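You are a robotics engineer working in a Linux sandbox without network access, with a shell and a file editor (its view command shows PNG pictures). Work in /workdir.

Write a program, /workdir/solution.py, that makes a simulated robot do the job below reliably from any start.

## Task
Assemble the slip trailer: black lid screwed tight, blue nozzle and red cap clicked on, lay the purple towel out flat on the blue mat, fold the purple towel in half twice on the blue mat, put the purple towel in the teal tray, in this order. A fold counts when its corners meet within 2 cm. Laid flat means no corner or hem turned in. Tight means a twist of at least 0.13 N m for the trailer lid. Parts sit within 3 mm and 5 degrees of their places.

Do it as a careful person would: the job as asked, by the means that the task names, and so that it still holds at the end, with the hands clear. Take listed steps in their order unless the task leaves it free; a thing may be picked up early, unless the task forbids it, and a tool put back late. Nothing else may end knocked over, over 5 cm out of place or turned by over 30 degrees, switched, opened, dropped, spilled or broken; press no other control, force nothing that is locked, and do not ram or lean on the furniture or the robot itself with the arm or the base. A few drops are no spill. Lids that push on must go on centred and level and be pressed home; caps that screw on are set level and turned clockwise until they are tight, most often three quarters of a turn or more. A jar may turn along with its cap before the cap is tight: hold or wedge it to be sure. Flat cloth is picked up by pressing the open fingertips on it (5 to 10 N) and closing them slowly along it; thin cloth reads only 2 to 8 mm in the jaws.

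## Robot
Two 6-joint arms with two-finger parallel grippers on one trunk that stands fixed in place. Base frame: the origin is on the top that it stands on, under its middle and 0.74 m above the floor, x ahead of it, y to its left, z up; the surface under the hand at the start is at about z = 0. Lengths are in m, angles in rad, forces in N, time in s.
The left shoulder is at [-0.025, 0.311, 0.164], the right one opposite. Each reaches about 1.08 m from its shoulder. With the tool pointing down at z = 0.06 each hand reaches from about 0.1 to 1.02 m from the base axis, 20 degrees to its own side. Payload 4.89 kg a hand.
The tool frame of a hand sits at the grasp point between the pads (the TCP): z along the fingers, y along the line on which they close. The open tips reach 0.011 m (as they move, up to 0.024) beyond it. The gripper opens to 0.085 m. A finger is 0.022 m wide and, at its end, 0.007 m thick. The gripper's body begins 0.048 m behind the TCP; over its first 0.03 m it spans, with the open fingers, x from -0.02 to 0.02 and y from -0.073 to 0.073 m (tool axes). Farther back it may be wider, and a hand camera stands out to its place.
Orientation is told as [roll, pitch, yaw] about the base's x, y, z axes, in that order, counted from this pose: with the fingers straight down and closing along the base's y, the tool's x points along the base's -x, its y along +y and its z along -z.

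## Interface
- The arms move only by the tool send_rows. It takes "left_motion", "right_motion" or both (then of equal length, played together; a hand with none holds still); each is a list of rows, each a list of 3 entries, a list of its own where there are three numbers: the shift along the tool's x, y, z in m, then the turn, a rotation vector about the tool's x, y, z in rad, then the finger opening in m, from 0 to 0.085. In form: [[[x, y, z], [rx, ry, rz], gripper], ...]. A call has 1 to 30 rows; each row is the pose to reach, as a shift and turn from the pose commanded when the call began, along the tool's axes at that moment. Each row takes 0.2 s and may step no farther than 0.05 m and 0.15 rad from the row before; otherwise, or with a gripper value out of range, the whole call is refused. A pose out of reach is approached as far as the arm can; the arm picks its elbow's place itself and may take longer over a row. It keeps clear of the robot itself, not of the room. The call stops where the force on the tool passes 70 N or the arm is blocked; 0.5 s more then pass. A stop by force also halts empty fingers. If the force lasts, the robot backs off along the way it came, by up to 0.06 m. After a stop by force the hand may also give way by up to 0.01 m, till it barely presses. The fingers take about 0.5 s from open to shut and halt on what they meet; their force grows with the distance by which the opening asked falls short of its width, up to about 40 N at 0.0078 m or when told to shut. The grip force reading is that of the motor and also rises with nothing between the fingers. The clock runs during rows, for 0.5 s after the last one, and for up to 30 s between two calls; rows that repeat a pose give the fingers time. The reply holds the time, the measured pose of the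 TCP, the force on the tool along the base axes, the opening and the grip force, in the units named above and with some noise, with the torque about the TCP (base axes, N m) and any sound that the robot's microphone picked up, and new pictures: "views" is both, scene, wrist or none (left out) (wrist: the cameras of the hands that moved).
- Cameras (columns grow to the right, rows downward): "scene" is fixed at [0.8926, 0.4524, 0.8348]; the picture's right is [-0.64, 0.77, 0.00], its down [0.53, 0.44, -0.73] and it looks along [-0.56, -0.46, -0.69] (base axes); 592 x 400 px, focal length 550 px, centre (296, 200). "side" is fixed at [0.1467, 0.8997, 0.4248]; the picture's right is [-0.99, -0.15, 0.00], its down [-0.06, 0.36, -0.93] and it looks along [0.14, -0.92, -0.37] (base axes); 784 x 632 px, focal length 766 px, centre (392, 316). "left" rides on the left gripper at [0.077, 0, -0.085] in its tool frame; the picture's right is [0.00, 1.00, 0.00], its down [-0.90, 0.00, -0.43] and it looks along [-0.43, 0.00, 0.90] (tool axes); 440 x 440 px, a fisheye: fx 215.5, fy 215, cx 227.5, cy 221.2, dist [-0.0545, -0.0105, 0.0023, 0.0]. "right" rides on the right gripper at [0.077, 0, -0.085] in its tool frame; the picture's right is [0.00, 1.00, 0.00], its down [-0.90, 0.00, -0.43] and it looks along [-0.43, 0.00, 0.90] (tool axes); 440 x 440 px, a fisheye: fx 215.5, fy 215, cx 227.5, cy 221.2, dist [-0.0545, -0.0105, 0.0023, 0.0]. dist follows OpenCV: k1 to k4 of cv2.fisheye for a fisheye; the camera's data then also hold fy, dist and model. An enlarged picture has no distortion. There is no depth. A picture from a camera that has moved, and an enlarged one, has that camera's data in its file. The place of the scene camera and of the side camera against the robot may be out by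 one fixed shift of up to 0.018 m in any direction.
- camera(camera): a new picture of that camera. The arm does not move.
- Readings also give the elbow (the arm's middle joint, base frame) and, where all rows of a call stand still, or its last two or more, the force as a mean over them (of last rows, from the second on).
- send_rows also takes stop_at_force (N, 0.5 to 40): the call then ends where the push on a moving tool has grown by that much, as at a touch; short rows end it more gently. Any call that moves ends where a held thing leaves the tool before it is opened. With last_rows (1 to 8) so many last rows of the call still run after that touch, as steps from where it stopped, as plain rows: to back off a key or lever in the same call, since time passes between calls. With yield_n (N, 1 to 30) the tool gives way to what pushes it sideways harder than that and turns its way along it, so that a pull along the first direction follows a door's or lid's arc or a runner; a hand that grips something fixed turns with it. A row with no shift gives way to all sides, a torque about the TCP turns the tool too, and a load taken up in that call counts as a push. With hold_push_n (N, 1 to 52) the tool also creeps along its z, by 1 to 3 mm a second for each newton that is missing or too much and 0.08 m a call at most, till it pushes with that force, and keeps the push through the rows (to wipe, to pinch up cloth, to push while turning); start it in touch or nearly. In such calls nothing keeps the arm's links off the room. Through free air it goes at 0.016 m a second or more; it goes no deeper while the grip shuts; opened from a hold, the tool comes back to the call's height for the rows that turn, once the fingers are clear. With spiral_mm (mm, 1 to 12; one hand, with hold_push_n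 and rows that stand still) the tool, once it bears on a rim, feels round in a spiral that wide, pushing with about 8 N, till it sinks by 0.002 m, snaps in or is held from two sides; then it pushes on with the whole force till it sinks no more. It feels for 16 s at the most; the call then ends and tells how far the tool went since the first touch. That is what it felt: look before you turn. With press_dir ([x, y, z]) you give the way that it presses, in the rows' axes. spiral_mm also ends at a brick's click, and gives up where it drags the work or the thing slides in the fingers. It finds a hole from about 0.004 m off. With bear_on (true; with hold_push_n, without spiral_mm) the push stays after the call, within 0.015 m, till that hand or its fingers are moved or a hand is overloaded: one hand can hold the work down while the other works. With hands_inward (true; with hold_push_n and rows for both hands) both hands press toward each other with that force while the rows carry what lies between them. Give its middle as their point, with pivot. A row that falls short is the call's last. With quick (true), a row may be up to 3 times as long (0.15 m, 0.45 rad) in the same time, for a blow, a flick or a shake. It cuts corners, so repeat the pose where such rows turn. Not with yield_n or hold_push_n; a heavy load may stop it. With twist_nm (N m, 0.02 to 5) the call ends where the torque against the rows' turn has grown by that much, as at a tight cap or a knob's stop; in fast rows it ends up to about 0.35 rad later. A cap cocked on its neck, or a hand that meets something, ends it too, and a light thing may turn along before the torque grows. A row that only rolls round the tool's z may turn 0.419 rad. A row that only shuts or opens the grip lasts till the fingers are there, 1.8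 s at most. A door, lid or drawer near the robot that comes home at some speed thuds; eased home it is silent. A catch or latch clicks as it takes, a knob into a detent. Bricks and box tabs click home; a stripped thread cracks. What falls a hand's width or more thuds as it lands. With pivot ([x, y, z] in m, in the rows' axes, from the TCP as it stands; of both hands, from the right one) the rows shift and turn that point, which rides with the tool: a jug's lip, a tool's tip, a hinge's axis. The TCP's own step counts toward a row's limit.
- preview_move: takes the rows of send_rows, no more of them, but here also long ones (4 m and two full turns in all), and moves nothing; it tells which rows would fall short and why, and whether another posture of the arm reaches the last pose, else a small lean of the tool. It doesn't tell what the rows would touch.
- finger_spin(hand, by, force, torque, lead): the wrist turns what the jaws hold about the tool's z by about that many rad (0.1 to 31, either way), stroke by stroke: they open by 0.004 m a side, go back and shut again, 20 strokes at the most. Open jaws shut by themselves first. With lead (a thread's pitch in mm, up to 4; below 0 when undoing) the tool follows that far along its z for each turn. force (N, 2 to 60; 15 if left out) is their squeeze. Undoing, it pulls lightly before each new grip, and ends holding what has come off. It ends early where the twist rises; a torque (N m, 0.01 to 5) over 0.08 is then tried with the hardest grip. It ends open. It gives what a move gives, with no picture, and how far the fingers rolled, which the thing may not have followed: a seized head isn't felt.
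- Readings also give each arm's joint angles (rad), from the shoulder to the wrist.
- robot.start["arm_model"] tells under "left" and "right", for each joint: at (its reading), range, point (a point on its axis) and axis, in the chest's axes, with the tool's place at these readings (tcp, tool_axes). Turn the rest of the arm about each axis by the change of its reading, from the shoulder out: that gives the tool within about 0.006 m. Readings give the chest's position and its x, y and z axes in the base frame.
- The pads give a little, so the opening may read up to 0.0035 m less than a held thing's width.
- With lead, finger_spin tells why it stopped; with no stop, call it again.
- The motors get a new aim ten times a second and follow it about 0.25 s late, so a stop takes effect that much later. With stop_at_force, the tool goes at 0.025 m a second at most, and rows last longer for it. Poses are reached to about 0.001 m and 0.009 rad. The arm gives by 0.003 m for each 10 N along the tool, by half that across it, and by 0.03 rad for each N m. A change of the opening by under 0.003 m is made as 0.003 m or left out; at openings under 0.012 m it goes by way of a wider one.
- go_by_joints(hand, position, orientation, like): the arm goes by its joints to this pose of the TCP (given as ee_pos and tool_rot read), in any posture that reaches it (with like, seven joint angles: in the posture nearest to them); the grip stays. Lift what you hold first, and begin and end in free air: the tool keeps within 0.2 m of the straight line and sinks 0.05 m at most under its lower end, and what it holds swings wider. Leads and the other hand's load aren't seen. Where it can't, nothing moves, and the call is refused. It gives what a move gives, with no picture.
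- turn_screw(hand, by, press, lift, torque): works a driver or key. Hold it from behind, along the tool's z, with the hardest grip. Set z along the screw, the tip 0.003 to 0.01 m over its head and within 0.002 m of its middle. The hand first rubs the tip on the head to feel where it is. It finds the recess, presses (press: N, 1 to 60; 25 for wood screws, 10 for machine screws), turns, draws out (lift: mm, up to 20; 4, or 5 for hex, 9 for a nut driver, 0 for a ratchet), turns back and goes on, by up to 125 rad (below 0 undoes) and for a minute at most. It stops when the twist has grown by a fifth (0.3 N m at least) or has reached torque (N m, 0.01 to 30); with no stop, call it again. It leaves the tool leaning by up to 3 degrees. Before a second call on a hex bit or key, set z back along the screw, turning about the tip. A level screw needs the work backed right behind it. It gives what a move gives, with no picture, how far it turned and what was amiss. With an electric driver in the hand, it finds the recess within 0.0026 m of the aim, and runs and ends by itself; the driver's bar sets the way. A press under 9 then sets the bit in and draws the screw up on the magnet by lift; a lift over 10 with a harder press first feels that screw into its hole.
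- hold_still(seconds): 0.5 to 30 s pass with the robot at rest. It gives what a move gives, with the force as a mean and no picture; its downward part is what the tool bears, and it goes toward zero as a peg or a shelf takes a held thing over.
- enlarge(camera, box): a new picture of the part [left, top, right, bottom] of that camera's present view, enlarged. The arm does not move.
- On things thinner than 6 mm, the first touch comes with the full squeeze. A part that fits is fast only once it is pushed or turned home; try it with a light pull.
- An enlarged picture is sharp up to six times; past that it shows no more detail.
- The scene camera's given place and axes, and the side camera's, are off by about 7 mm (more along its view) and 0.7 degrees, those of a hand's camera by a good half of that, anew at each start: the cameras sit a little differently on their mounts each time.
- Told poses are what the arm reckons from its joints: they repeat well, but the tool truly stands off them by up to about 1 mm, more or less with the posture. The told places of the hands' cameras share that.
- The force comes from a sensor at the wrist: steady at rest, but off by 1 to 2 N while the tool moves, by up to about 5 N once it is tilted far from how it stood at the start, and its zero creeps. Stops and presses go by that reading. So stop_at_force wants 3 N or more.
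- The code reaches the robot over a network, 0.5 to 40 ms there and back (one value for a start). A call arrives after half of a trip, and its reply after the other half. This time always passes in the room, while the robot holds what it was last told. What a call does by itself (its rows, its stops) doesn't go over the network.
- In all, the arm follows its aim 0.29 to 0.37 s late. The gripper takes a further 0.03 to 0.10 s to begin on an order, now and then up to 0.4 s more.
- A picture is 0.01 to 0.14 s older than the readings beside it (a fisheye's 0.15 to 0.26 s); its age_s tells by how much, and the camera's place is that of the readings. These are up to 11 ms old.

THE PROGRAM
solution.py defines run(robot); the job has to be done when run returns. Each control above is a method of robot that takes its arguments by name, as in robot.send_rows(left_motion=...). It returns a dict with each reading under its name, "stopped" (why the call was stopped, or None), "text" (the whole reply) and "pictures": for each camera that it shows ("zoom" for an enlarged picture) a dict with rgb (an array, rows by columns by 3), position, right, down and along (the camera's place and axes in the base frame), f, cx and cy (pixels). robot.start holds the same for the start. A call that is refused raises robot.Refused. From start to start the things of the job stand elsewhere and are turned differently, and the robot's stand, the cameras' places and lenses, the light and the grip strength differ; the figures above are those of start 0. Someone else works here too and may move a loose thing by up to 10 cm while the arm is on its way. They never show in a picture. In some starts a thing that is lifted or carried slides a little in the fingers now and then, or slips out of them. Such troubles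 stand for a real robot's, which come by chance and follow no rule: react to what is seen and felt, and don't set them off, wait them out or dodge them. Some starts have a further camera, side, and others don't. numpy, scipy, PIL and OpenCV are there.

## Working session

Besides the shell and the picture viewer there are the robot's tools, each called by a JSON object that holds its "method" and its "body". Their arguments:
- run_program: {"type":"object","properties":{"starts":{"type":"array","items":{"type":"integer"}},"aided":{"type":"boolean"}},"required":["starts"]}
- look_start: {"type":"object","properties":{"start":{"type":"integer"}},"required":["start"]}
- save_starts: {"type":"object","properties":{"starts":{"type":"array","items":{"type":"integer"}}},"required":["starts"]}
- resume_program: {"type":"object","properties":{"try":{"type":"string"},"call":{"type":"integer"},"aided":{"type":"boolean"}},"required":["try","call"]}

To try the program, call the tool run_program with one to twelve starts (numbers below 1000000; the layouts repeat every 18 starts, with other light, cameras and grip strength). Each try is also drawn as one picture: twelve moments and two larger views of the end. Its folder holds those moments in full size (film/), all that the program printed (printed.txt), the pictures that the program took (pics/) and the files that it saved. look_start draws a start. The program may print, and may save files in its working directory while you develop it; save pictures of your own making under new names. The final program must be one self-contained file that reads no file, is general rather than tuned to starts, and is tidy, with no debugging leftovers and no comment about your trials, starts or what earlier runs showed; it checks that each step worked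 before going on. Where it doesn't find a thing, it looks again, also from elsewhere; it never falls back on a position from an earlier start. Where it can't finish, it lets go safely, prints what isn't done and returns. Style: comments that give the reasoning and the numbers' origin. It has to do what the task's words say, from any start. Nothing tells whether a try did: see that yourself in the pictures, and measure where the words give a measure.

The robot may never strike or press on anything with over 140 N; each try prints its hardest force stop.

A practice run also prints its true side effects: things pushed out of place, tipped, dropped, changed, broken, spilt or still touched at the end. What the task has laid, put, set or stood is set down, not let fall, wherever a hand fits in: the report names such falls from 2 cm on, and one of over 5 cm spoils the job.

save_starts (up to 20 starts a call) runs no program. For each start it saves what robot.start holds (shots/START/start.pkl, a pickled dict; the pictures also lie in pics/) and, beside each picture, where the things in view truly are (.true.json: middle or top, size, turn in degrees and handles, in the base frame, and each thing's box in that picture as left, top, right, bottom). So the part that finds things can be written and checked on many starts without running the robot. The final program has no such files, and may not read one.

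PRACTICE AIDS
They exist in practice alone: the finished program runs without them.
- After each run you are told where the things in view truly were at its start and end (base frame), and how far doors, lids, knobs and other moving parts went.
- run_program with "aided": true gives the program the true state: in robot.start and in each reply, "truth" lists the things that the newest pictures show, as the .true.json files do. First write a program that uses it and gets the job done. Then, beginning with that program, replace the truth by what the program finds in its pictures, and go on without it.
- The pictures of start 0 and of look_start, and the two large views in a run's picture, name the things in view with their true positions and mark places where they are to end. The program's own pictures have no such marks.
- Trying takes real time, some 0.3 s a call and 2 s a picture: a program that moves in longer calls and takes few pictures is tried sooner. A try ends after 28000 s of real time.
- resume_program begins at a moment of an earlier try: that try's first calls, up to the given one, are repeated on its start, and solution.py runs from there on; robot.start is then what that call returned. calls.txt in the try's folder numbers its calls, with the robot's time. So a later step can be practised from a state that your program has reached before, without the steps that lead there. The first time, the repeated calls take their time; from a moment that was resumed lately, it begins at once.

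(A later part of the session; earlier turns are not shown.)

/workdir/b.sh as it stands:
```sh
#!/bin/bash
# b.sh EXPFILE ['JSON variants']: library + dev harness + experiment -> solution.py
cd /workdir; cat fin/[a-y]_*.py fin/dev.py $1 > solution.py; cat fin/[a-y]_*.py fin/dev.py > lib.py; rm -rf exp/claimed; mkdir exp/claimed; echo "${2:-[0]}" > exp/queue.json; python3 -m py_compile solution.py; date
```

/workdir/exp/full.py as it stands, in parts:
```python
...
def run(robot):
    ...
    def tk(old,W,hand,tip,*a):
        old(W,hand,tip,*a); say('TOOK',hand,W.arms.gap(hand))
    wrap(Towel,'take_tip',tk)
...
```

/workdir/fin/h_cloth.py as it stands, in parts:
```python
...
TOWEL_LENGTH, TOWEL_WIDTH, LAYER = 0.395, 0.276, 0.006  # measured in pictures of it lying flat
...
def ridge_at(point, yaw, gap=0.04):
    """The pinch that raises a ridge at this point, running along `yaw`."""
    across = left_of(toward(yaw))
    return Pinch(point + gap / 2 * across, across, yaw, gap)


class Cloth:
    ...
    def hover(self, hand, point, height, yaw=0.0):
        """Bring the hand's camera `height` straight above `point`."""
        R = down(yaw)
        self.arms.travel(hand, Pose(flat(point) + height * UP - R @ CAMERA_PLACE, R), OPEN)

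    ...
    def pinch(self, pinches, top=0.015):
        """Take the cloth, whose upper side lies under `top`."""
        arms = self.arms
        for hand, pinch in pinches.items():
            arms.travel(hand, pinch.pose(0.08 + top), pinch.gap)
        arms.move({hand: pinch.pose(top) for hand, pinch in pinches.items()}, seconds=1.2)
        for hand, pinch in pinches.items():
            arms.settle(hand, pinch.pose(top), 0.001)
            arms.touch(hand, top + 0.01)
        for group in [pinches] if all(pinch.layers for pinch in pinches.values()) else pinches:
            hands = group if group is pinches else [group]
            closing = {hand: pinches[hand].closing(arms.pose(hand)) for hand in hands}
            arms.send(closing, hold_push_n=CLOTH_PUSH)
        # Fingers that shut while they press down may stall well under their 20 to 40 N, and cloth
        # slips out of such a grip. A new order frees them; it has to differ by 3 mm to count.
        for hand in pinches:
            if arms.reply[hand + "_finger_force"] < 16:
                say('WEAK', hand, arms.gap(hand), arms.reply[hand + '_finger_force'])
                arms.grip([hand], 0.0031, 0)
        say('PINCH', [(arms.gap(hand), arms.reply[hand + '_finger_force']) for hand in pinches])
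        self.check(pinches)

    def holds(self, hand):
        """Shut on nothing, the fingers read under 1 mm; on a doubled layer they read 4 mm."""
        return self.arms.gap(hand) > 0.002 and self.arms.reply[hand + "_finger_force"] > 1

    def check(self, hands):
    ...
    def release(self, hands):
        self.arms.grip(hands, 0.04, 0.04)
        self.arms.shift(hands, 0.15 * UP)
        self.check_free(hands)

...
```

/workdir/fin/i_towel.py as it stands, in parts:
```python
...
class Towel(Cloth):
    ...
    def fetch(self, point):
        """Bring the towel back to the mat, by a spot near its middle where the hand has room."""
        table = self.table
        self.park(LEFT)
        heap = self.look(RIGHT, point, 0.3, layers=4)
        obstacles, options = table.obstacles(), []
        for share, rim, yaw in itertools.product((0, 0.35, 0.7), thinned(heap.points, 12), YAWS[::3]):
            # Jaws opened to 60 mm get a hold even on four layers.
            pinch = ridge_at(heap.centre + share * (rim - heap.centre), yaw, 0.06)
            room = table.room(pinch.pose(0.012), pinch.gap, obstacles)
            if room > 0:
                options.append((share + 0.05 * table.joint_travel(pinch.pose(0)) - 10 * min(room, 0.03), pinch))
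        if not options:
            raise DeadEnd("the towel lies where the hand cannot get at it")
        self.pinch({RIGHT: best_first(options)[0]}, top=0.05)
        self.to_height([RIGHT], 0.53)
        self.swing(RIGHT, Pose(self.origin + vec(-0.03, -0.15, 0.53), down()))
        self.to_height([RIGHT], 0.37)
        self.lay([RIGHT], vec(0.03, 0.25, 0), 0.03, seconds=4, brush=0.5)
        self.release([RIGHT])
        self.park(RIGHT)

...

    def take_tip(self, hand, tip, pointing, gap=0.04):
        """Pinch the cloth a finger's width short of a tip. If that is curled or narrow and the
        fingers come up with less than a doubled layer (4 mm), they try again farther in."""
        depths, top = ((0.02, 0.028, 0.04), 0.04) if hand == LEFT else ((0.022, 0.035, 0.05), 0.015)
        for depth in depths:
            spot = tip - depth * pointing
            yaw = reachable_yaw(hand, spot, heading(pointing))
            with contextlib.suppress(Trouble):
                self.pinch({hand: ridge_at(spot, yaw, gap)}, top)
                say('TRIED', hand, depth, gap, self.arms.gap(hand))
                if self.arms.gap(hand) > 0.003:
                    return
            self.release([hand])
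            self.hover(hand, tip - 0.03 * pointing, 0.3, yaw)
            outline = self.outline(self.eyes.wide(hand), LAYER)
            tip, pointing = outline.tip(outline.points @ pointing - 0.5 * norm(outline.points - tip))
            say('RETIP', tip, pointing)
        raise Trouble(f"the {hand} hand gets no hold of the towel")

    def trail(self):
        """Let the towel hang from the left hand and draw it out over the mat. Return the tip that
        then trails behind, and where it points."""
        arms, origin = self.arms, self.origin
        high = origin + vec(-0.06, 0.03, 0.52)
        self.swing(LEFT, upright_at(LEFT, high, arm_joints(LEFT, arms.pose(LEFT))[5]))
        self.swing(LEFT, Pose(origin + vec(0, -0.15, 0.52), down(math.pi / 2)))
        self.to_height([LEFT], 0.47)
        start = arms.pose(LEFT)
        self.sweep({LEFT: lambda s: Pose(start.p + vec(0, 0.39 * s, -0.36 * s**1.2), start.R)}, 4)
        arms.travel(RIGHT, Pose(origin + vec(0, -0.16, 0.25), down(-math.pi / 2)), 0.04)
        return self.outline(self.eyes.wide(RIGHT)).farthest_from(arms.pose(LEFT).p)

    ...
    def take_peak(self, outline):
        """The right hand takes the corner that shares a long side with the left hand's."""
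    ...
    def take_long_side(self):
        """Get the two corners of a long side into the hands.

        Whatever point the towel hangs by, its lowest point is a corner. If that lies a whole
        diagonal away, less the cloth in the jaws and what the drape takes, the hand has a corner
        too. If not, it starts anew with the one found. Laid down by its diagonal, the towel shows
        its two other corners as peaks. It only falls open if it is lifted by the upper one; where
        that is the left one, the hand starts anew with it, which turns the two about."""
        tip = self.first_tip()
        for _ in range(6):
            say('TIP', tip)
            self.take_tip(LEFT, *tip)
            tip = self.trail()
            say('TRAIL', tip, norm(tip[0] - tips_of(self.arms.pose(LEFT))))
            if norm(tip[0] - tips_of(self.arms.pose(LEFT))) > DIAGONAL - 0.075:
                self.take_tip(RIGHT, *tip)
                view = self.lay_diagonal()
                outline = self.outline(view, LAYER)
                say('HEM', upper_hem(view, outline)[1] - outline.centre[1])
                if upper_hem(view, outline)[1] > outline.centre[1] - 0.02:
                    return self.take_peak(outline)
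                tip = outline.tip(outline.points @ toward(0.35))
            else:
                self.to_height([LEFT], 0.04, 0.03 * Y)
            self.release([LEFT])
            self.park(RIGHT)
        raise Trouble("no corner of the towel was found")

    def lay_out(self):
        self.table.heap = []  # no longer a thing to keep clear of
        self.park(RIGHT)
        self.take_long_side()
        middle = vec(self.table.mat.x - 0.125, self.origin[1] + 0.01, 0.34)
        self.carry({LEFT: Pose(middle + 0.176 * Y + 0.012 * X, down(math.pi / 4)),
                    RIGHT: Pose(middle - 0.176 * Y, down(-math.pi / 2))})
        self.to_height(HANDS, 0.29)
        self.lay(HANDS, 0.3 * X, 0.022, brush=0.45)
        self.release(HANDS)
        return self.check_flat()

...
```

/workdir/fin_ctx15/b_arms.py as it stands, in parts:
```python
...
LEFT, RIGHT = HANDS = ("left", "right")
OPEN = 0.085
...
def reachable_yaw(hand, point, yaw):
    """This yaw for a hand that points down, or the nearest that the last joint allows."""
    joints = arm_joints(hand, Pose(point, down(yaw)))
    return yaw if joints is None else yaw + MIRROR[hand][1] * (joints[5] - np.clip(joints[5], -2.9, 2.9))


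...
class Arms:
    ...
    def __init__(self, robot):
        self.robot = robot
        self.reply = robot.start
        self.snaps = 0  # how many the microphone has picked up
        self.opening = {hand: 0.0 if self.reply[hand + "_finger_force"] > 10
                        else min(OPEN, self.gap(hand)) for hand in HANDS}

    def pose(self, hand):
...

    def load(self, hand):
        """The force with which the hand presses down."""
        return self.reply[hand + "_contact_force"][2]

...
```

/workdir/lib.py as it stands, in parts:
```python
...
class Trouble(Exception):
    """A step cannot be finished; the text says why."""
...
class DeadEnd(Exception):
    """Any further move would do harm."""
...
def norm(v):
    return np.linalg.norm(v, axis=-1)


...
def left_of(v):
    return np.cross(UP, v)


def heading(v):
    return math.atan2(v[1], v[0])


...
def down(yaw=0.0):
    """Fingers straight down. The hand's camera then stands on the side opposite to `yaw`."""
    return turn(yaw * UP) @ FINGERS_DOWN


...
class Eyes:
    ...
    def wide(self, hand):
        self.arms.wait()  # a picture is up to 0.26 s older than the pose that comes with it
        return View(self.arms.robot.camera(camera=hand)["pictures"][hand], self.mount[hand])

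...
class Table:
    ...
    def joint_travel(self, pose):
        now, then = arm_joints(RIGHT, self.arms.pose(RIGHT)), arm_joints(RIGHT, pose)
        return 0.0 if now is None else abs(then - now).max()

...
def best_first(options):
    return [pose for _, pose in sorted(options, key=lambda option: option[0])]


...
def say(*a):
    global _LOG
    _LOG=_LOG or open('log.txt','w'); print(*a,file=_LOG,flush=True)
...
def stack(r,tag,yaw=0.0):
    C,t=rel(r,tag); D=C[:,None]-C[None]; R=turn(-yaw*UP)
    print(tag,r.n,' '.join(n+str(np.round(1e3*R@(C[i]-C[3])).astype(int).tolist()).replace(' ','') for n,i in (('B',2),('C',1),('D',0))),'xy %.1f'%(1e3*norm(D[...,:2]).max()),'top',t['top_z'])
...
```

```bash
cd /workdir && python3 - <<'E'
import re
def sub(path,old,new):
    s=open(path).read(); assert s.count(old)==1,(path,old,s.count(old)); open(path,'w').write(s.replace(old,new))
h='fin/h_cloth.py'; t='fin/i_towel.py'; b='fin/b_arms.py'
sub(b,'''    def load(self, hand):''','''    def squeeze(self, hand):
        return self.reply[hand + "_finger_force"]

    def load(self, hand):''')
sub(b,'''        self.opening = {hand: 0.0 if self.reply[hand + "_finger_force"] > 10
                        else min(OPEN, self.gap(hand)) for hand in HANDS}
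''','''        self.opening = {hand: 0.0 if self.squeeze(hand) > 10 else min(OPEN, self.gap(hand))
                        for hand in HANDS}
''')
sub(h,'''            if arms.reply[hand + "_finger_force"] < 16:''','''            if arms.squeeze(hand) < 16:''')
sub(h,'''self.arms.reply[hand + "_finger_force"] > 1
''','''self.arms.squeeze(hand) > 1
''')
sub(h,'''    def holds(self, hand):''','''    def gets_hold(self, hand, pinch, top):
        """Pinch, and let go again unless the grip will bear the towel's weight: a sliver of
        cloth, under 3 mm in the jaws or squeezed with under 8 N, slips out when it is lifted."""
        with contextlib.suppress(Trouble):
            self.pinch({hand: pinch}, top)
            if self.arms.gap(hand) > 0.003 and self.arms.squeeze(hand) > 8:
                return True
        self.release([hand])
        return False

    def holds(self, hand):''')
sub(t,'''            # Jaws opened to 60 mm get a hold even on four layers.
            pinch = ridge_at(heap.centre + share * (rim - heap.centre), yaw, 0.06)
            room = table.room(pinch.pose(0.012), pinch.gap, obstacles)
            if room > 0:
                options.append((share + 0.05 * table.joint_travel(pinch.pose(0)) - 10 * min(room, 0.03), pinch))
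        if not options:
            raise DeadEnd("the towel lies where the hand cannot get at it")
        self.pinch({RIGHT: best_first(options)[0]}, top=0.05)
''','''            spot = heap.centre + share * (rim - heap.centre)
            pose = ridge_at(spot, yaw, 0.06).pose(0.012)
            room = table.room(pose, 0.06, obstacles)
            if room > 0:
                options.append((share + 0.05 * table.joint_travel(pose) - 10 * min(room, 0.03), (spot, yaw)))
        if not options:
            raise DeadEnd("the towel lies where the hand cannot get at it")
        # Narrow jaws take fewer layers, so that the towel falls open; wide ones get a hold of any stack.
        if not any(self.gets_hold(RIGHT, ridge_at(*best_first(options)[0], gap), 0.05) for gap in (0.04, 0.06)):
            raise Trouble("the right hand gets no hold of the towel")
''')
s=open(t).read()
a=s.index('    def take_tip('); e=s.index('    def trail(')
s=s[:a]+'''    def take_tip(self, hand, tip, pointing, gap=0.04):
        """Pinch the cloth a finger's width short of a tip; return the hand's twist against it.

        A corner that lies dead flat may not buckle along its middle, nor a crease between narrow
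        jaws. So the second try raises its ridge along a hem, and the third opens wider."""
        depth, top, twist = (0.02, 0.04, -math.pi / 4) if hand == LEFT else (0.022, 0.015, math.pi / 4)
        for back, askew, gap in ((depth, 0, gap), (0.028, twist, 0.04), (0.04, 0, 0.06)):
            spot = tip - back * pointing + 0.011 * askew * left_of(pointing)  # 14 and 26 mm from the hems
            yaw = reachable_yaw(hand, spot, heading(pointing) + askew)
            if self.gets_hold(hand, ridge_at(spot, yaw, gap), top):
                say('TRIED', hand, back, gap, self.arms.gap(hand), self.arms.squeeze(hand))
                return askew
            say('MISSED', hand, back, gap)
            self.hover(hand, tip - 0.03 * pointing, 0.3, yaw)
            outline = self.outline(self.eyes.wide(hand), LAYER)
            tip, pointing = outline.tip(outline.points @ pointing - 0.5 * norm(outline.points - tip))
            say('RETIP', tip, pointing)
        raise Trouble(f"the {hand} hand gets no hold of the towel")

'''+s[e:]
open(t,'w').write(s)
sub(t,'''            self.take_tip(LEFT, *tip)
''','''            twist = self.take_tip(LEFT, *tip)
''')
sub(t,'''                    return self.take_peak(outline)
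''','''                    self.take_peak(outline)
                    return twist
''')
sub(t,'''        """Get the two corners of a long side into the hands.
''','''        """Get the two corners of a long side into the hands; return the left hand's twist.
''')
sub(t,'''        self.take_long_side()
''','''        twist = self.take_long_side()
''')
sub(t,'''down(math.pi / 4)),''','''down(math.pi / 4 + twist)),''')
sub('exp/full.py','''        old(W,hand,tip,*a); say('TOOK',hand,W.arms.gap(hand))''','''        x=old(W,hand,tip,*a); say('TOOK',hand,W.arms.gap(hand)); return x''')
E
grep -n "finger_force" fin/[a-y]_*.py | grep -v "say(" ; python3 - <<'E'
import numpy as np,math
# check the hem distances for twist -45 deg, pointing +x
for tw in (-math.pi/4,math.pi/4):
    spot=np.array([-0.028,0.011*tw]); along=np.array([math.cos(tw),math.sin(tw)]); out=np.array([math.cos(-tw),math.sin(-tw)])
    print(tw,'from tip along ridge',-spot@along,'from parallel hem',-spot@out)
E
```

```text
fin/b_arms.py:121:        return self.reply[hand + "_finger_force"]
-0.7853981633974483 from tip along ridge 0.013690025833255582 from parallel hem 0.025907953913191086
0.7853981633974483 from tip along ridge 0.013690025833255582 from parallel hem 0.025907953913191086
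```

```bash
cd /workdir && grep -n "squeeze" fin/[a-y]_*.py | grep -v "#" | cut -c1-140; grep -n -A4 "def best_first" fin/*.py; ./b.sh exp/full.py "$(python3 -c "
import json; print(json.dumps([dict(towel=1,tries=4,fail=f) for f in ['tray','f2','f1','hung','tray','f2','f1','tray','f2','tray','f1','hung']]))")"
```

```text
fin/b_arms.py:110:        self.opening = {hand: 0.0 if self.squeeze(hand) > 10 else min(OPEN, self.gap(hand))
fin/b_arms.py:120:    def squeeze(self, hand):
fin/h_cloth.py:186:            if arms.squeeze(hand) < 16:
fin/h_cloth.py:194:        cloth, under 3 mm in the jaws or squeezed with under 8 N, slips out when it is lifted."""
fin/h_cloth.py:197:            if self.arms.gap(hand) > 0.003 and self.arms.squeeze(hand) > 8:
fin/h_cloth.py:204:        return self.arms.gap(hand) > 0.002 and self.arms.squeeze(hand) > 1
fin/i_towel.py:88:                say('TRIED', hand, back, gap, self.arms.gap(hand), self.arms.squeeze(hand))
fin/e_table.py:192:def best_first(options):
fin/e_table.py-193-    return [pose for _, pose in sorted(options, key=lambda option: option[0])]
fin/e_table.py-194-
fin/e_table.py-195-
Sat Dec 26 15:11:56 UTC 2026
```

{"method": "run_program", "body": {"starts": [256,257,259,261,262,263,264,265,266,268,269,270], "aided": true}}

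```text
start 256: the program ran to its end; ended at 1095 s after 512 calls; force stops 0; side effects: none; picture: runs/092_start256/film.png
truly, at the start (base frame, m): slip trailer bottle middle [0.427, -0.225, 0.042], turned -122.0 degrees; trailer lid middle [0.155, -0.22, 0.013], turned -87.0 degrees; trailer nozzle middle [0.309, -0.23, 0.007], turned -28.0 degrees; nozzle cap middle [0.501, -0.227, 0.008], turned 64.0 degrees; purple towel middle [0.25, 0.122, 0.021], its own corners [[0.169, 0.104, 0.003], [0.273, 0.198, 0.004], [0.382, 0.105, 0.003], [0.189, 0.025, 0.003]], 29% lying open; blue mat top [0.37, 0.075, 0.0], turned -90.0 degrees; teal tray top [0.361, -0.447, 0.004], turned -101.0 degrees; teal tray middle [0.361, -0.447, 0.02], turned -11.0 degrees; clay pat middle [0.81, -0.25, 0.134], turned -79.0 degrees; clay pat middle [0.81, -0.325, 0.134], turned -79.0 degrees
truly, at the end (base frame, m): slip trailer bottle middle [0.427, -0.225, 0.042], turned -122.0 degrees; trailer lid middle [0.155, -0.22, 0.013], turned -87.0 degrees; trailer nozzle middle [0.309, -0.23, 0.007], turned -28.0 degrees; nozzle cap middle [0.501, -0.227, 0.008], turned 64.0 degrees; purple towel middle [0.384, -0.013, 0.025], its own corners [[0.478, -0.03, 0.024], [0.469, -0.067, 0.035], [0.412, 0.002, 0.008], [0.454, 0.001, 0.047]], 20% lying open; blue mat top [0.37, 0.075, 0.0], turned -90.0 degrees; teal tray top [0.361, -0.447, 0.004], turned -101.0 degrees; folded orange t-shirt middle [0.301, 0.5, 0.031], turned -89.0 degrees; teal tray middle [0.361, -0.447, 0.02], turned -11.0 degrees; folded orange t-shirt middle [0.3, 0.492, 0.01], turned -91.0 degrees; orange t-shirt middle [0.605, 0.525, 0.036], its own corners (two of the hem, then the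 upper outer ends) [[0.535, 0.523, 0.006], [0.596, 0.524, 0.006], [0.635, 0.429, 0.005], [0.548, 0.606, 0.009]], the middle of its top edge [0.69, 0.527, 0.007], 19% lying open; shirt basket middle [0.6, 0.52, 0.03], turned -90.0 degrees; round sponge middle [0.82, -0.51, 0.134]; clay pat middle [0.81, -0.4, 0.134], turned -81.0 degrees; clay pat middle [0.81, -0.325, 0.134], turned -79.0 degrees
truly, parts that move: clay scale tare button slides from 0 (shut) to 2 (open) mm: -0 at the start, -0 to -0 on the way, -0 at the end
Mishap: forced f1.
Mishap: the third corner is turned under.
Mishap: the third corner is turned under.
Mishap: a layer of the towel has slipped out of the fingers.
Not done (a layer of the towel has slipped out of the fingers): lay the towel out, fold it twice and put it in the tray

start 257: the program ran to its end; ended at 1082 s after 544 calls; force stops 0; side effects: none; picture: runs/092_start257/film.png
truly, at the start (base frame, m): slip trailer bottle middle [0.235, -0.223, 0.042], turned 10.0 degrees; trailer lid middle [0.553, -0.229, 0.013], turned -9.0 degrees; trailer nozzle middle [0.389, -0.249, 0.007], turned -22.0 degrees; nozzle cap middle [0.485, -0.272, 0.008], turned 161.0 degrees; purple towel middle [0.25, 0.122, 0.021], its own corners [[0.169, 0.104, 0.003], [0.273, 0.198, 0.004], [0.382, 0.105, 0.003], [0.189, 0.024, 0.003]], 29% lying open; blue mat top [0.37, 0.075, 0.0], turned -90.0 degrees; teal tray top [0.339, -0.437, 0.004], turned -84.0 degrees; clay pat middle [0.81, -0.25, 0.134], turned -79.0 degrees; teal tray middle [0.339, -0.437, 0.02], turned 6.0 degrees; clay pat middle [0.81, -0.325, 0.134], turned -79.0 degrees; round sponge middle [0.82, -0.51, 0.134]; clay pat middle [0.81, -0.4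, 0.134], turned -81.0 degrees
truly, at the end (base frame, m): slip trailer bottle middle [0.235, -0.223, 0.042], turned 10.0 degrees; trailer lid middle [0.553, -0.229, 0.013], turned -9.0 degrees; trailer nozzle middle [0.389, -0.249, 0.007], turned -22.0 degrees; nozzle cap middle [0.485, -0.272, 0.008], turned 161.0 degrees; purple towel middle [0.377, 0.096, 0.007], its own corners [[0.533, 0.176, 0.003], [0.283, -0.126, 0.011], [0.501, 0.008, 0.003], [0.32, 0.323, 0.019]], 57% lying open; blue mat top [0.37, 0.075, 0.0], turned -90.0 degrees; teal tray top [0.339, -0.437, 0.004], turned -84.0 degrees; folded orange t-shirt middle [0.301, 0.5, 0.031], turned -89.0 degrees; teal tray middle [0.339, -0.437, 0.02], turned 6.0 degrees; folded orange t-shirt middle [0.3, 0.492, 0.01], turned -91.0 degrees; orange t-shirt middle [0.605, 0.525, 0.036], its own corners (two of the hem, then the upper outer ends) [[0.535, 0.523, 0.006], [0.597, 0.524, 0.006], [0.635, 0.429, 0.005], [0.548, 0.605, 0.009]], the middle of its top edge [0.69, 0.527, 0.007], 19% lying open; shirt basket middle [0.6, 0.52, 0.03], turned -90.0 degrees; round sponge middle [0.82, -0.51, 0.134]; clay pat middle [0.81, -0.4, 0.134], turned -81.0 degrees; clay pat middle [0.81, -0.325, 0.134], turned -79.0 degrees
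truly, parts that move: clay scale tare button slides from 0 (shut) to 2 (open) mm: -0 at the start, -0 to -0 on the way, -0 at the end
Mishap: forced f2.
Mishap: the corners of the second fold do not meet.
Mishap: a layer of the towel has slipped out of the fingers.
Mishap: the third corner is turned under.
Not done (the third corner is turned under): lay the towel out, fold it twice and put it in the tray

start 259: the program ran to its end; ended at 985 s after 454 calls; force stops 0; side effects: none; picture: runs/092_start259/film.png
truly, at the start (base frame, m): slip trailer bottle middle [0.562, -0.212, 0.042], turned -61.0 degrees; trailer lid middle [0.438, -0.245, 0.013], turned -55.0 degrees; trailer nozzle middle [0.335, -0.245, 0.007], turned -90.0 degrees; nozzle cap middle [0.179, -0.233, 0.008], turned -171.0 degrees; purple towel middle [0.3, 0.122, 0.021], its own corners [[0.219, 0.104, 0.003], [0.323, 0.198, 0.004], [0.432, 0.105, 0.003], [0.239, 0.025, 0.003]], 29% lying open; blue mat top [0.42, 0.075, 0.0], turned -90.0 degrees; teal tray top [0.364, -0.431, 0.004], turned -101.0 degrees; teal tray middle [0.364, -0.431, 0.02], turned -11.0 degrees
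truly, at the end (base frame, m): slip trailer bottle middle [0.562, -0.212, 0.042], turned -61.0 degrees; trailer lid middle [0.438, -0.245, 0.013], turned -55.0 degrees; trailer nozzle middle [0.335, -0.245, 0.007], turned -90.0 degrees; nozzle cap middle [0.179, -0.233, 0.008], turned -171.0 degrees; purple towel middle [0.407, -0.069, 0.024], its own corners [[0.379, -0.06, 0.027], [0.471, -0.074, 0.002], [0.316, -0.073, 0.003], [0.365, -0.133, 0.024]], 24% lying open; blue mat top [0.42, 0.075, 0.0], turned -90.0 degrees; teal tray top [0.364, -0.434, 0.004], turned -101.0 degrees; folded orange t-shirt middle [0.351, 0.5, 0.031], turned -89.0 degrees; teal tray middle [0.364, -0.434, 0.02], turned -11.0 degrees; folded orange t-shirt middle [0.35, 0.492, 0.01], turned -91.0 degrees; orange t-shirt middle [0.655, 0.525, 0.036], its own corners (two of the hem, then the upper outer ends) [[0.585, 0.523, 0.006], [0.646, 0.524, 0.006], [0.685, 0.429, 0.005], [0.598, 0.606, 0.009]], the middle of its top edge [0.74, 0.527, 0.007], 19% lying open; shirt basket middle [0.65, 0.52, 0.03], turned -90.0 degrees
truly, parts that move: clay scale tare button slides from 0 (shut) to 2 (open) mm: -0 at the start, -0 to -0 on the way, -0 at the end
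Mishap: forced tray.
Mishap: the towel does not lie flat.
Mishap: the left hand has no hold of the towel.
Mishap: the left hand has no hold of the towel.
Not done (the left hand has no hold of the towel): lay the towel out, fold it twice and put it in the tray

start 261: the program ran to its end; ended at 1528 s after 693 calls; force stops 0; side effects: none; picture: runs/092_start261/film.png
truly, at the start (base frame, m): slip trailer bottle middle [0.577, -0.177, 0.042], turned -120.0 degrees; trailer lid middle [0.484, -0.202, 0.013], turned 88.0 degrees; trailer nozzle middle [0.269, -0.23, 0.007], turned -109.0 degrees; nozzle cap middle [0.358, -0.189, 0.008], turned 177.0 degrees; purple towel middle [0.3, 0.172, 0.021], its own corners [[0.219, 0.154, 0.003], [0.323, 0.248, 0.004], [0.432, 0.155, 0.003], [0.239, 0.075, 0.003]], 29% lying open; blue mat top [0.42, 0.125, 0.0], turned -90.0 degrees; teal tray top [0.41, -0.389, 0.004], turned -88.0 degrees; teal tray middle [0.41, -0.389, 0.02], turned 2.0 degrees
truly, at the end (base frame, m): slip trailer bottle middle [0.577, -0.177, 0.042], turned -120.0 degrees; trailer lid middle [0.484, -0.202, 0.013], turned 88.0 degrees; trailer nozzle middle [0.269, -0.23, 0.007], turned -109.0 degrees; nozzle cap middle [0.358, -0.189, 0.008], turned 177.0 degrees; purple towel middle [0.388, -0.434, 0.016], its own corners [[0.489, -0.487, 0.028], [0.484, -0.498, 0.016], [0.481, -0.498, 0.01], [0.482, -0.491, 0.007]], 27% lying open; blue mat top [0.42, 0.125, 0.0], turned -90.0 degrees; teal tray top [0.41, -0.392, 0.004], turned -88.0 degrees; folded orange t-shirt middle [0.351, 0.55, 0.031], turned -89.0 degrees; teal tray middle [0.41, -0.392, 0.02], turned 2.0 degrees; folded orange t-shirt middle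 [0.35, 0.542, 0.01], turned -91.0 degrees; orange t-shirt middle [0.655, 0.575, 0.036], its own corners (two of the hem, then the upper outer ends) [[0.585, 0.573, 0.006], [0.646, 0.574, 0.006], [0.685, 0.479, 0.005], [0.598, 0.656, 0.009]], the middle of its top edge [0.74, 0.577, 0.007], 19% lying open; shirt basket middle [0.65, 0.57, 0.03], turned -90.0 degrees
truly, parts that move: clay scale tare button slides from 0 (shut) to 2 (open) mm: -0 at the start, -0 to -0 on the way, -0 at the end
Mishap: forced f2.
Mishap: the third corner is turned under.
Mishap: a corner of the towel is not where it should be.
Done.

start 262: the program ran to its end; ended at 820 s after 390 calls; force stops 1, the hardest at 70 N; side effects: none; picture: runs/092_start262/film.png
truly, at the start (base frame, m): slip trailer bottle middle [0.557, -0.267, 0.042], turned -80.0 degrees; trailer lid middle [0.434, -0.293, 0.013], turned -106.0 degrees; trailer nozzle middle [0.37, -0.292, 0.007], turned -89.0 degrees; nozzle cap middle [0.268, -0.334, 0.008], turned -165.0 degrees; purple towel middle [0.25, 0.072, 0.021], its own corners [[0.169, 0.054, 0.003], [0.273, 0.148, 0.004], [0.382, 0.055, 0.003], [0.189, -0.026, 0.003]], 29% lying open; blue mat top [0.37, 0.025, 0.0], turned -90.0 degrees; teal tray top [0.316, -0.5, 0.004], turned -97.0 degrees; teal tray middle [0.316, -0.5, 0.02], turned -7.0 degrees; clay pat middle [0.81, -0.45, 0.134], turned -81.0 degrees; round sponge middle [0.82, -0.56, 0.134]; clay pat middle [0.81, -0.375, 0.134], turned -79.0 degrees
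truly, at the end (base frame, m): slip trailer bottle middle [0.557, -0.267, 0.042], turned -80.0 degrees; trailer lid middle [0.434, -0.293, 0.013], turned -106.0 degrees; trailer nozzle middle [0.37, -0.292, 0.007], turned -89.0 degrees; nozzle cap middle [0.268, -0.334, 0.008], turned -165.0 degrees; purple towel middle [0.372, 0.031, 0.008], its own corners [[0.503, -0.041, 0.003], [0.306, 0.22, 0.013], [0.525, 0.093, 0.004], [0.292, -0.197, 0.024]], 54% lying open; blue mat top [0.37, 0.025, 0.0], turned -90.0 degrees; teal tray top [0.316, -0.5, 0.004], turned -97.0 degrees; folded orange t-shirt middle [0.301, 0.45, 0.031], turned -89.0 degrees; teal tray middle [0.316, -0.5, 0.02], turned -7.0 degrees; folded orange t-shirt middle [0.3, 0.442, 0.01], turned -91.0 degrees; orange t-shirt middle [0.605, 0.475, 0.036], its own corners (two of the hem, then the upper outer ends) [[0.535, 0.473, 0.006], [0.597, 0.474, 0.006], [0.635, 0.379, 0.005], [0.548, 0.555, 0.009]], the middle of its top edge [0.69, 0.477, 0.007], 19% lying open; shirt basket middle [0.6, 0.47, 0.03], turned -90.0 degrees; clay pat middle [0.81, -0.45, 0.134], turned -81.0 degrees; round sponge middle [0.82, -0.56, 0.134]; clay pat middle [0.81, -0.375, 0.134], turned -79.0 degrees
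truly, parts that move: clay scale tare button slides from 0 (shut) to 2 (open) mm: -0 at the start, -0 to -0 on the way, -0 at the end
Mishap: a layer of the towel has slipped out of the fingers.
Mishap: the towel shows no third corner.
Mishap: the third corner is turned under.
Mishap: the third corner is turned under.
Not done (the third corner is turned under): lay the towel out, fold it twice and put it in the tray

start 263: the program ran to its end; ended at 578 s after 291 calls; force stops 0; side effects: none; picture: runs/092_start263/film.png
truly, at the start (base frame, m): slip trailer bottle middle [0.305, -0.176, 0.042], turned -87.0 degrees; trailer lid middle [0.515, -0.187, 0.013], turned -126.0 degrees; trailer nozzle middle [0.214, -0.283, 0.007], turned -98.0 degrees; nozzle cap middle [0.462, -0.167, 0.008], turned 176.0 degrees; purple towel middle [0.3, 0.172, 0.021], its own corners [[0.219, 0.154, 0.003], [0.323, 0.248, 0.004], [0.432, 0.155, 0.003], [0.239, 0.075, 0.003]], 29% lying open; blue mat top [0.42, 0.125, 0.0], turned -90.0 degrees; teal tray top [0.499, -0.397, 0.004], turned -87.0 degrees; teal tray middle [0.499, -0.397, 0.02], turned 3.0 degrees
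truly, at the end (base frame, m): slip trailer bottle middle [0.305, -0.176, 0.042], turned -87.0 degrees; trailer lid middle [0.515, -0.187, 0.013], turned -126.0 degrees; trailer nozzle middle [0.214, -0.283, 0.007], turned -98.0 degrees; nozzle cap middle [0.462, -0.167, 0.008], turned 176.0 degrees; purple towel middle [0.473, -0.442, 0.016], its own corners [[0.575, -0.495, 0.028], [0.57, -0.504, 0.014], [0.566, -0.504, 0.009], [0.57, -0.497, 0.007]], 27% lying open; blue mat top [0.42, 0.125, 0.0], turned -90.0 degrees; teal tray top [0.499, -0.4, 0.004], turned -87.0 degrees; folded orange t-shirt middle [0.351, 0.55, 0.031], turned -89.0 degrees; teal tray middle [0.499, -0.4, 0.02], turned 3.0 degrees; folded orange t-shirt middle [0.35, 0.542, 0.01], turned -91.0 degrees; orange t-shirt middle [0.655, 0.575, 0.036], its own corners (two of the hem, then the upper outer ends) [[0.585, 0.573, 0.006], [0.646, 0.574, 0.006], [0.685, 0.479, 0.005], [0.598, 0.656, 0.009]], the middle of its top edge [0.74, 0.577, 0.007], 19% lying open; shirt basket middle [0.65, 0.57, 0.03], turned -90.0 degrees
truly, parts that move: clay scale tare button slides from 0 (shut) to 2 (open) mm: -0 at the start, -0 to -0 on the way, -0 at the end
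Mishap: forced f1.
Done.

start 264: the program ran to its end; ended at 956 s after 432 calls; force stops 0; side effects: none; picture: runs/092_start264/film.png
truly, at the start (base frame, m): slip trailer bottle middle [0.412, -0.201, 0.042], turned -40.0 degrees; trailer lid middle [0.564, -0.234, 0.013], turned -45.0 degrees; trailer nozzle middle [0.271, -0.261, 0.007], turned 71.0 degrees; nozzle cap middle [0.481, -0.23, 0.008], turned -109.0 degrees; purple towel middle [0.25, 0.122, 0.021], its own corners [[0.169, 0.104, 0.003], [0.273, 0.198, 0.004], [0.382, 0.105, 0.003], [0.189, 0.025, 0.003]], 29% lying open; blue mat top [0.37, 0.075, 0.0], turned -90.0 degrees; teal tray top [0.459, -0.417, 0.004], turned -92.0 degrees; teal tray middle [0.459, -0.417, 0.02], turned -2.0 degrees
truly, at the end (base frame, m): slip trailer bottle middle [0.412, -0.201, 0.042], turned -40.0 degrees; trailer lid middle [0.564, -0.234, 0.013], turned -45.0 degrees; trailer nozzle middle [0.271, -0.261, 0.007], turned 71.0 degrees; nozzle cap middle [0.481, -0.23, 0.008], turned -109.0 degrees; purple towel middle [0.36, 0.102, 0.008], its own corners [[0.509, 0.208, 0.007], [0.285, -0.052, 0.003], [0.458, -0.026, 0.003], [0.273, 0.291, 0.006]], 54% lying open; blue mat top [0.37, 0.075, 0.0], turned -90.0 degrees; teal tray top [0.459, -0.421, 0.004], turned -92.0 degrees; teal tray middle [0.459, -0.421, 0.02], turned -2.0 degrees; folded orange t-shirt middle [0.301, 0.5, 0.031], turned -89.0 degrees; folded orange t-shirt middle [0.3, 0.492, 0.01], turned -91.0 degrees; orange t-shirt middle [0.605, 0.525, 0.036], its own corners (two of the hem, then the upper outer ends) [[0.535, 0.523, 0.006], [0.596, 0.524, 0.006], [0.635, 0.429, 0.005], [0.548, 0.606, 0.009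]], the middle of its top edge [0.69, 0.527, 0.007], 19% lying open; shirt basket middle [0.6, 0.52, 0.03], turned -90.0 degrees; round sponge middle [0.82, -0.51, 0.134]; clay pat middle [0.81, -0.4, 0.134], turned -81.0 degrees; clay pat middle [0.81, -0.325, 0.134], turned -79.0 degrees
truly, parts that move: clay scale tare button slides from 0 (shut) to 2 (open) mm: -0 at the start, -0 to -0 on the way, -0 at the end
Mishap: forced tray.
Mishap: the towel does not lie flat.
Mishap: the left hand has no hold of the towel.
Mishap: the towel shows no third corner.
Not done (the towel shows no third corner): lay the towel out, fold it twice and put it in the tray

start 265: the program ran to its end; ended at 639 s after 306 calls; force stops 0; side effects: none; picture: runs/092_start265/film.png
truly, at the start (base frame, m): slip trailer bottle middle [0.547, -0.265, 0.042], turned -45.0 degrees; trailer lid middle [0.442, -0.273, 0.013], turned -2.0 degrees; trailer nozzle middle [0.277, -0.293, 0.007], turned -9.0 degrees; nozzle cap middle [0.166, -0.289, 0.008], turned -148.0 degrees; purple towel middle [0.25, 0.072, 0.021], its own corners [[0.169, 0.054, 0.003], [0.273, 0.148, 0.004], [0.382, 0.055, 0.003], [0.189, -0.025, 0.003]], 29% lying open; blue mat top [0.37, 0.025, 0.0], turned -90.0 degrees; teal tray top [0.312, -0.505, 0.004], turned -89.0 degrees; clay pat middle [0.81, -0.3, 0.134], turned -79.0 degrees; clay pat middle [0.81, -0.375, 0.134], turned -79.0 degrees; clay pat middle [0.81, -0.45, 0.134], turned -81.0 degrees; clay scale tare button middle [0.945, -0.324, 0.139], slid to -0.0 (shut 0.0, open 0.002); round sponge middle [0.82, -0.56, 0.134]; clay scale middle [1.0, -0.41, 0.129], turned 180.0 degrees
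truly, at the end (base frame, m): slip trailer bottle middle [0.547, -0.265, 0.042], turned -45.0 degrees; trailer lid middle [0.442, -0.273, 0.013], turned -2.0 degrees; trailer nozzle middle [0.277, -0.293, 0.007], turned -9.0 degrees; nozzle cap middle [0.166, -0.289, 0.008], turned -148.0 degrees; purple towel middle [0.286, -0.548, 0.016], its own corners [[0.376, -0.614, 0.009], [0.376, -0.608, 0.007], [0.382, -0.603, 0.028], [0.38, -0.616, 0.014]], 27% lying open; blue mat top [0.37, 0.025, 0.0], turned -90.0 degrees; teal tray top [0.312, -0.509, 0.004], turned -89.0 degrees; folded orange t-shirt middle [0.301, 0.45, 0.031], turned -89.0 degrees; teal tray middle [0.312, -0.509, 0.02], turned 1.0 degrees; folded orange t-shirt middle [0.3, 0.442, 0.01], turned -91.0 degrees; orange t-shirt middle [0.605, 0.475, 0.036], its own corners (two of the hem, then the upper outer ends) [[0.535, 0.473, 0.006], [0.596, 0.474, 0.006], [0.635, 0.379, 0.005], [0.548, 0.556, 0.009]], the middle of its top edge [0.69, 0.477, 0.007], 19% lying open; shirt basket middle [0.6, 0.47, 0.03], turned -90.0 degrees; clay pat middle [0.81, -0.45, 0.134], turned -81.0 degrees; round sponge middle [0.82, -0.56, 0.134]; clay pat middle [0.81, -0.375, 0.134], turned -79.0 degrees
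truly, parts that move: clay scale tare button slides from 0 (shut) to 2 (open) mm: -0 at the start, -0 to -0 on the way, -0 at the end
Mishap: forced hung.
Done.

start 266: the program ran to its end; ended at 601 s after 304 calls; force stops 0; side effects: none; picture: runs/092_start266/film.png
truly, at the start (base frame, m): slip trailer bottle middle [0.384, -0.231, 0.042], turned -91.0 degrees; trailer lid middle [0.245, -0.283, 0.013], turned -71.0 degrees; trailer nozzle middle [0.182, -0.213, 0.007], turned -64.0 degrees; nozzle cap middle [0.114, -0.266, 0.008], turned 71.0 degrees; purple towel middle [0.25, 0.122, 0.021], its own corners [[0.169, 0.104, 0.003], [0.273, 0.198, 0.004], [0.382, 0.105, 0.003], [0.189, 0.024, 0.003]], 29% lying open; blue mat top [0.37, 0.075, 0.0], turned -90.0 degrees; teal tray top [0.409, -0.452, 0.004], turned -94.0 degrees; teal tray middle [0.409, -0.452, 0.02], turned -4.0 degrees; clay pat middle [0.81, -0.25, 0.134], turned -79.0 degrees
truly, at the end (base frame, m): slip trailer bottle middle [0.384, -0.231, 0.042], turned -91.0 degrees; trailer lid middle [0.245, -0.283, 0.013], turned -71.0 degrees; trailer nozzle middle [0.182, -0.213, 0.007], turned -64.0 degrees; nozzle cap middle [0.114, -0.266, 0.008], turned 71.0 degrees; purple towel middle [0.385, -0.502, 0.016], its own corners [[0.471, -0.569, 0.032], [0.465, -0.571, 0.027], [0.474, -0.571, 0.007], [0.477, -0.562, 0.007]], 26% lying open; blue mat top [0.37, 0.075, 0.0], turned -90.0 degrees; teal tray top [0.409, -0.459, 0.004], turned -94.0 degrees; teal tray middle [0.409, -0.459, 0.02], turned -4.0 degrees; folded orange t-shirt middle [0.301, 0.5, 0.031], turned -89.0 degrees; folded orange t-shirt middle [0.3, 0.492, 0.01], turned -91.0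 degrees; orange t-shirt middle [0.605, 0.525, 0.036], its own corners (two of the hem, then the upper outer ends) [[0.535, 0.523, 0.006], [0.597, 0.524, 0.006], [0.635, 0.429, 0.005], [0.548, 0.605, 0.009]], the middle of its top edge [0.69, 0.527, 0.007], 19% lying open; shirt basket middle [0.6, 0.52, 0.03], turned -90.0 degrees; round sponge middle [0.82, -0.51, 0.134]; clay pat middle [0.81, -0.4, 0.134], turned -81.0 degrees; clay pat middle [0.81, -0.325, 0.134], turned -79.0 degrees
truly, parts that move: clay scale tare button slides from 0 (shut) to 2 (open) mm: -0 at the start, -0 to -0 on the way, -0 at the end
Mishap: forced f1.
Done.

start 268: the program ran to its end; ended at 637 s after 338 calls; force stops 0; side effects: none; picture: runs/092_start268/film.png
truly, at the start (base frame, m): slip trailer bottle middle [0.53, -0.169, 0.042], turned 169.0 degrees; trailer lid middle [0.407, -0.199, 0.013], turned 144.0 degrees; trailer nozzle middle [0.257, -0.175, 0.007], turned -163.0 degrees; nozzle cap middle [0.475, -0.21, 0.008], turned -83.0 degrees; purple towel middle [0.3, 0.172, 0.021], its own corners [[0.219, 0.154, 0.003], [0.323, 0.248, 0.004], [0.432, 0.155, 0.003], [0.239, 0.074, 0.003]], 29% lying open; blue mat top [0.42, 0.125, 0.0], turned -90.0 degrees; teal tray top [0.33, -0.395, 0.004], turned -94.0 degrees; round sponge middle [0.87, -0.46, 0.134]; teal tray middle [0.33, -0.395, 0.02], turned -4.0 degrees; clay pat middle [0.86, -0.35, 0.134], turned -81.0 degrees; clay pat middle [0.86, -0.275, 0.134], turned -79.0 degrees; clay pat middle [0.86, -0.2, 0.134], turned -79.0 degrees
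truly, at the end (base frame, m): slip trailer bottle middle [0.53, -0.169, 0.042], turned 169.0 degrees; trailer lid middle [0.407, -0.199, 0.013], turned 144.0 degrees; trailer nozzle middle [0.257, -0.175, 0.007], turned -163.0 degrees; nozzle cap middle [0.475, -0.21, 0.008], turned -83.0 degrees; purple towel middle [0.299, -0.439, 0.016], its own corners [[0.384, -0.511, 0.009], [0.392, -0.504, 0.007], [0.395, -0.498, 0.029], [0.386, -0.511, 0.014]], 27% lying open; blue mat top [0.42, 0.125, 0.0], turned -90.0 degrees; teal tray top [0.329, -0.399, 0.004], turned -94.0 degrees; folded orange t-shirt middle [0.351, 0.55, 0.031], turned -89.0 degrees; folded orange t-shirt middle [0.35, 0.542, 0.01], turned -91.0 degrees; teal tray middle [0.329, -0.399, 0.02], turned -4.0 degrees; orange t-shirt middle [0.655, 0.575, 0.036], its own corners (two of the hem, then the upper outer ends) [[0.585, 0.573, 0.006], [0.647, 0.574, 0.006], [0.685, 0.479, 0.005], [0.598, 0.655, 0.009]], the middle of its top edge [0.74, 0.577, 0.007], 19% lying open; shirt basket middle [0.65, 0.57, 0.03], turned -90.0 degrees
truly, parts that move: clay scale tare button slides from 0 (shut) to 2 (open) mm: -0 at the start, -0 to -0 on the way, -0 at the end
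Mishap: forced f2.
Done.

start 269: the program ran to its end; ended at 815 s after 400 calls; force stops 0; side effects: none; picture: runs/092_start269/film.png
truly, at the start (base frame, m): slip trailer bottle middle [0.583, -0.319, 0.042], turned 60.0 degrees; trailer lid middle [0.441, -0.272, 0.013], turned 137.0 degrees; trailer nozzle middle [0.352, -0.261, 0.007], turned 149.0 degrees; nozzle cap middle [0.321, -0.329, 0.008], turned -3.0 degrees; purple towel middle [0.3, 0.072, 0.021], its own corners [[0.219, 0.054, 0.003], [0.323, 0.148, 0.004], [0.432, 0.055, 0.003], [0.239, -0.026, 0.003]], 29% lying open; blue mat top [0.42, 0.025, 0.0], turned -90.0 degrees; teal tray top [0.369, -0.48, 0.004], turned -86.0 degrees; teal tray middle [0.369, -0.48, 0.02], turned 4.0 degrees
truly, at the end (base frame, m): slip trailer bottle middle [0.583, -0.319, 0.042], turned 60.0 degrees; trailer lid middle [0.441, -0.272, 0.013], turned 137.0 degrees; trailer nozzle middle [0.352, -0.261, 0.007], turned 149.0 degrees; nozzle cap middle [0.321, -0.329, 0.008], turned -3.0 degrees; purple towel middle [0.351, -0.529, 0.016], its own corners [[0.446, -0.589, 0.012], [0.445, -0.586, 0.007], [0.453, -0.578, 0.025], [0.449, -0.588, 0.036]], 26% lying open; blue mat top [0.42, 0.025, 0.0], turned -90.0 degrees; teal tray top [0.37, -0.486, 0.004], turned -86.0 degrees; teal tray middle [0.37, -0.486, 0.02], turned 4.0 degrees; folded orange t-shirt middle [0.351, 0.45, 0.031], turned -89.0 degrees; folded orange t-shirt middle [0.35, 0.442, 0.01], turned -91.0 degrees; orange t-shirt middle [0.655, 0.475, 0.036], its own corners (two of the hem, then the upper outer ends) [[0.585, 0.473, 0.006], [0.647, 0.474, 0.006], [0.685, 0.379, 0.005], [0.598, 0.555, 0.009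]], the middle of its top edge [0.74, 0.477, 0.007], 19% lying open; shirt basket middle [0.65, 0.47, 0.03], turned -90.0 degrees
truly, parts that move: clay scale tare button slides from 0 (shut) to 2 (open) mm: -0 at the start, -0 to -0 on the way, -0 at the end
Mishap: forced tray.
Done.

start 270: the program ran to its end; ended at 811 s after 380 calls; force stops 0; side effects: none; picture: runs/092_start270/film.png
truly, at the start (base frame, m): slip trailer bottle middle [0.543, -0.162, 0.042], turned 14.0 degrees; trailer lid middle [0.409, -0.198, 0.013], turned -108.0 degrees; trailer nozzle middle [0.233, -0.135, 0.007], turned -75.0 degrees; nozzle cap middle [0.278, -0.233, 0.008], turned 59.0 degrees; purple towel middle [0.3, 0.172, 0.021], its own corners [[0.219, 0.154, 0.003], [0.323, 0.248, 0.004], [0.432, 0.155, 0.003], [0.239, 0.074, 0.003]], 29% lying open; blue mat top [0.42, 0.125, 0.0], turned -90.0 degrees; teal tray top [0.489, -0.382, 0.004], turned -85.0 degrees; teal tray middle [0.489, -0.382, 0.02], turned 5.0 degrees; round sponge middle [0.87, -0.46, 0.134]; clay pat middle [0.86, -0.35, 0.134], turned -81.0 degrees
truly, at the end (base frame, m): slip trailer bottle middle [0.543, -0.162, 0.042], turned 14.0 degrees; trailer lid middle [0.409, -0.198, 0.013], turned -108.0 degrees; trailer nozzle middle [0.233, -0.135, 0.007], turned -75.0 degrees; nozzle cap middle [0.278, -0.233, 0.008], turned 59.0 degrees; purple towel middle [0.468, -0.43, 0.016], its own corners [[0.571, -0.473, 0.025], [0.57, -0.486, 0.033], [0.566, -0.487, 0.011], [0.557, -0.484, 0.007]], 26% lying open; blue mat top [0.42, 0.125, 0.0], turned -90.0 degrees; teal tray top [0.489, -0.385, 0.004], turned -85.0 degrees; folded orange t-shirt middle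 [0.351, 0.55, 0.031], turned -89.0 degrees; folded orange t-shirt middle [0.35, 0.542, 0.01], turned -91.0 degrees; teal tray middle [0.489, -0.385, 0.02], turned 5.0 degrees; orange t-shirt middle [0.655, 0.575, 0.036], its own corners (two of the hem, then the upper outer ends) [[0.585, 0.573, 0.006], [0.647, 0.574, 0.006], [0.685, 0.479, 0.005], [0.598, 0.655, 0.009]], the middle of its top edge [0.74, 0.577, 0.007], 19% lying open; shirt basket middle [0.65, 0.57, 0.03], turned -90.0 degrees
truly, parts that move: clay scale tare button slides from 0 (shut) to 2 (open) mm: -0 at the start, -0 to -0 on the way, -0 at the end
Mishap: forced hung.
Done.
```

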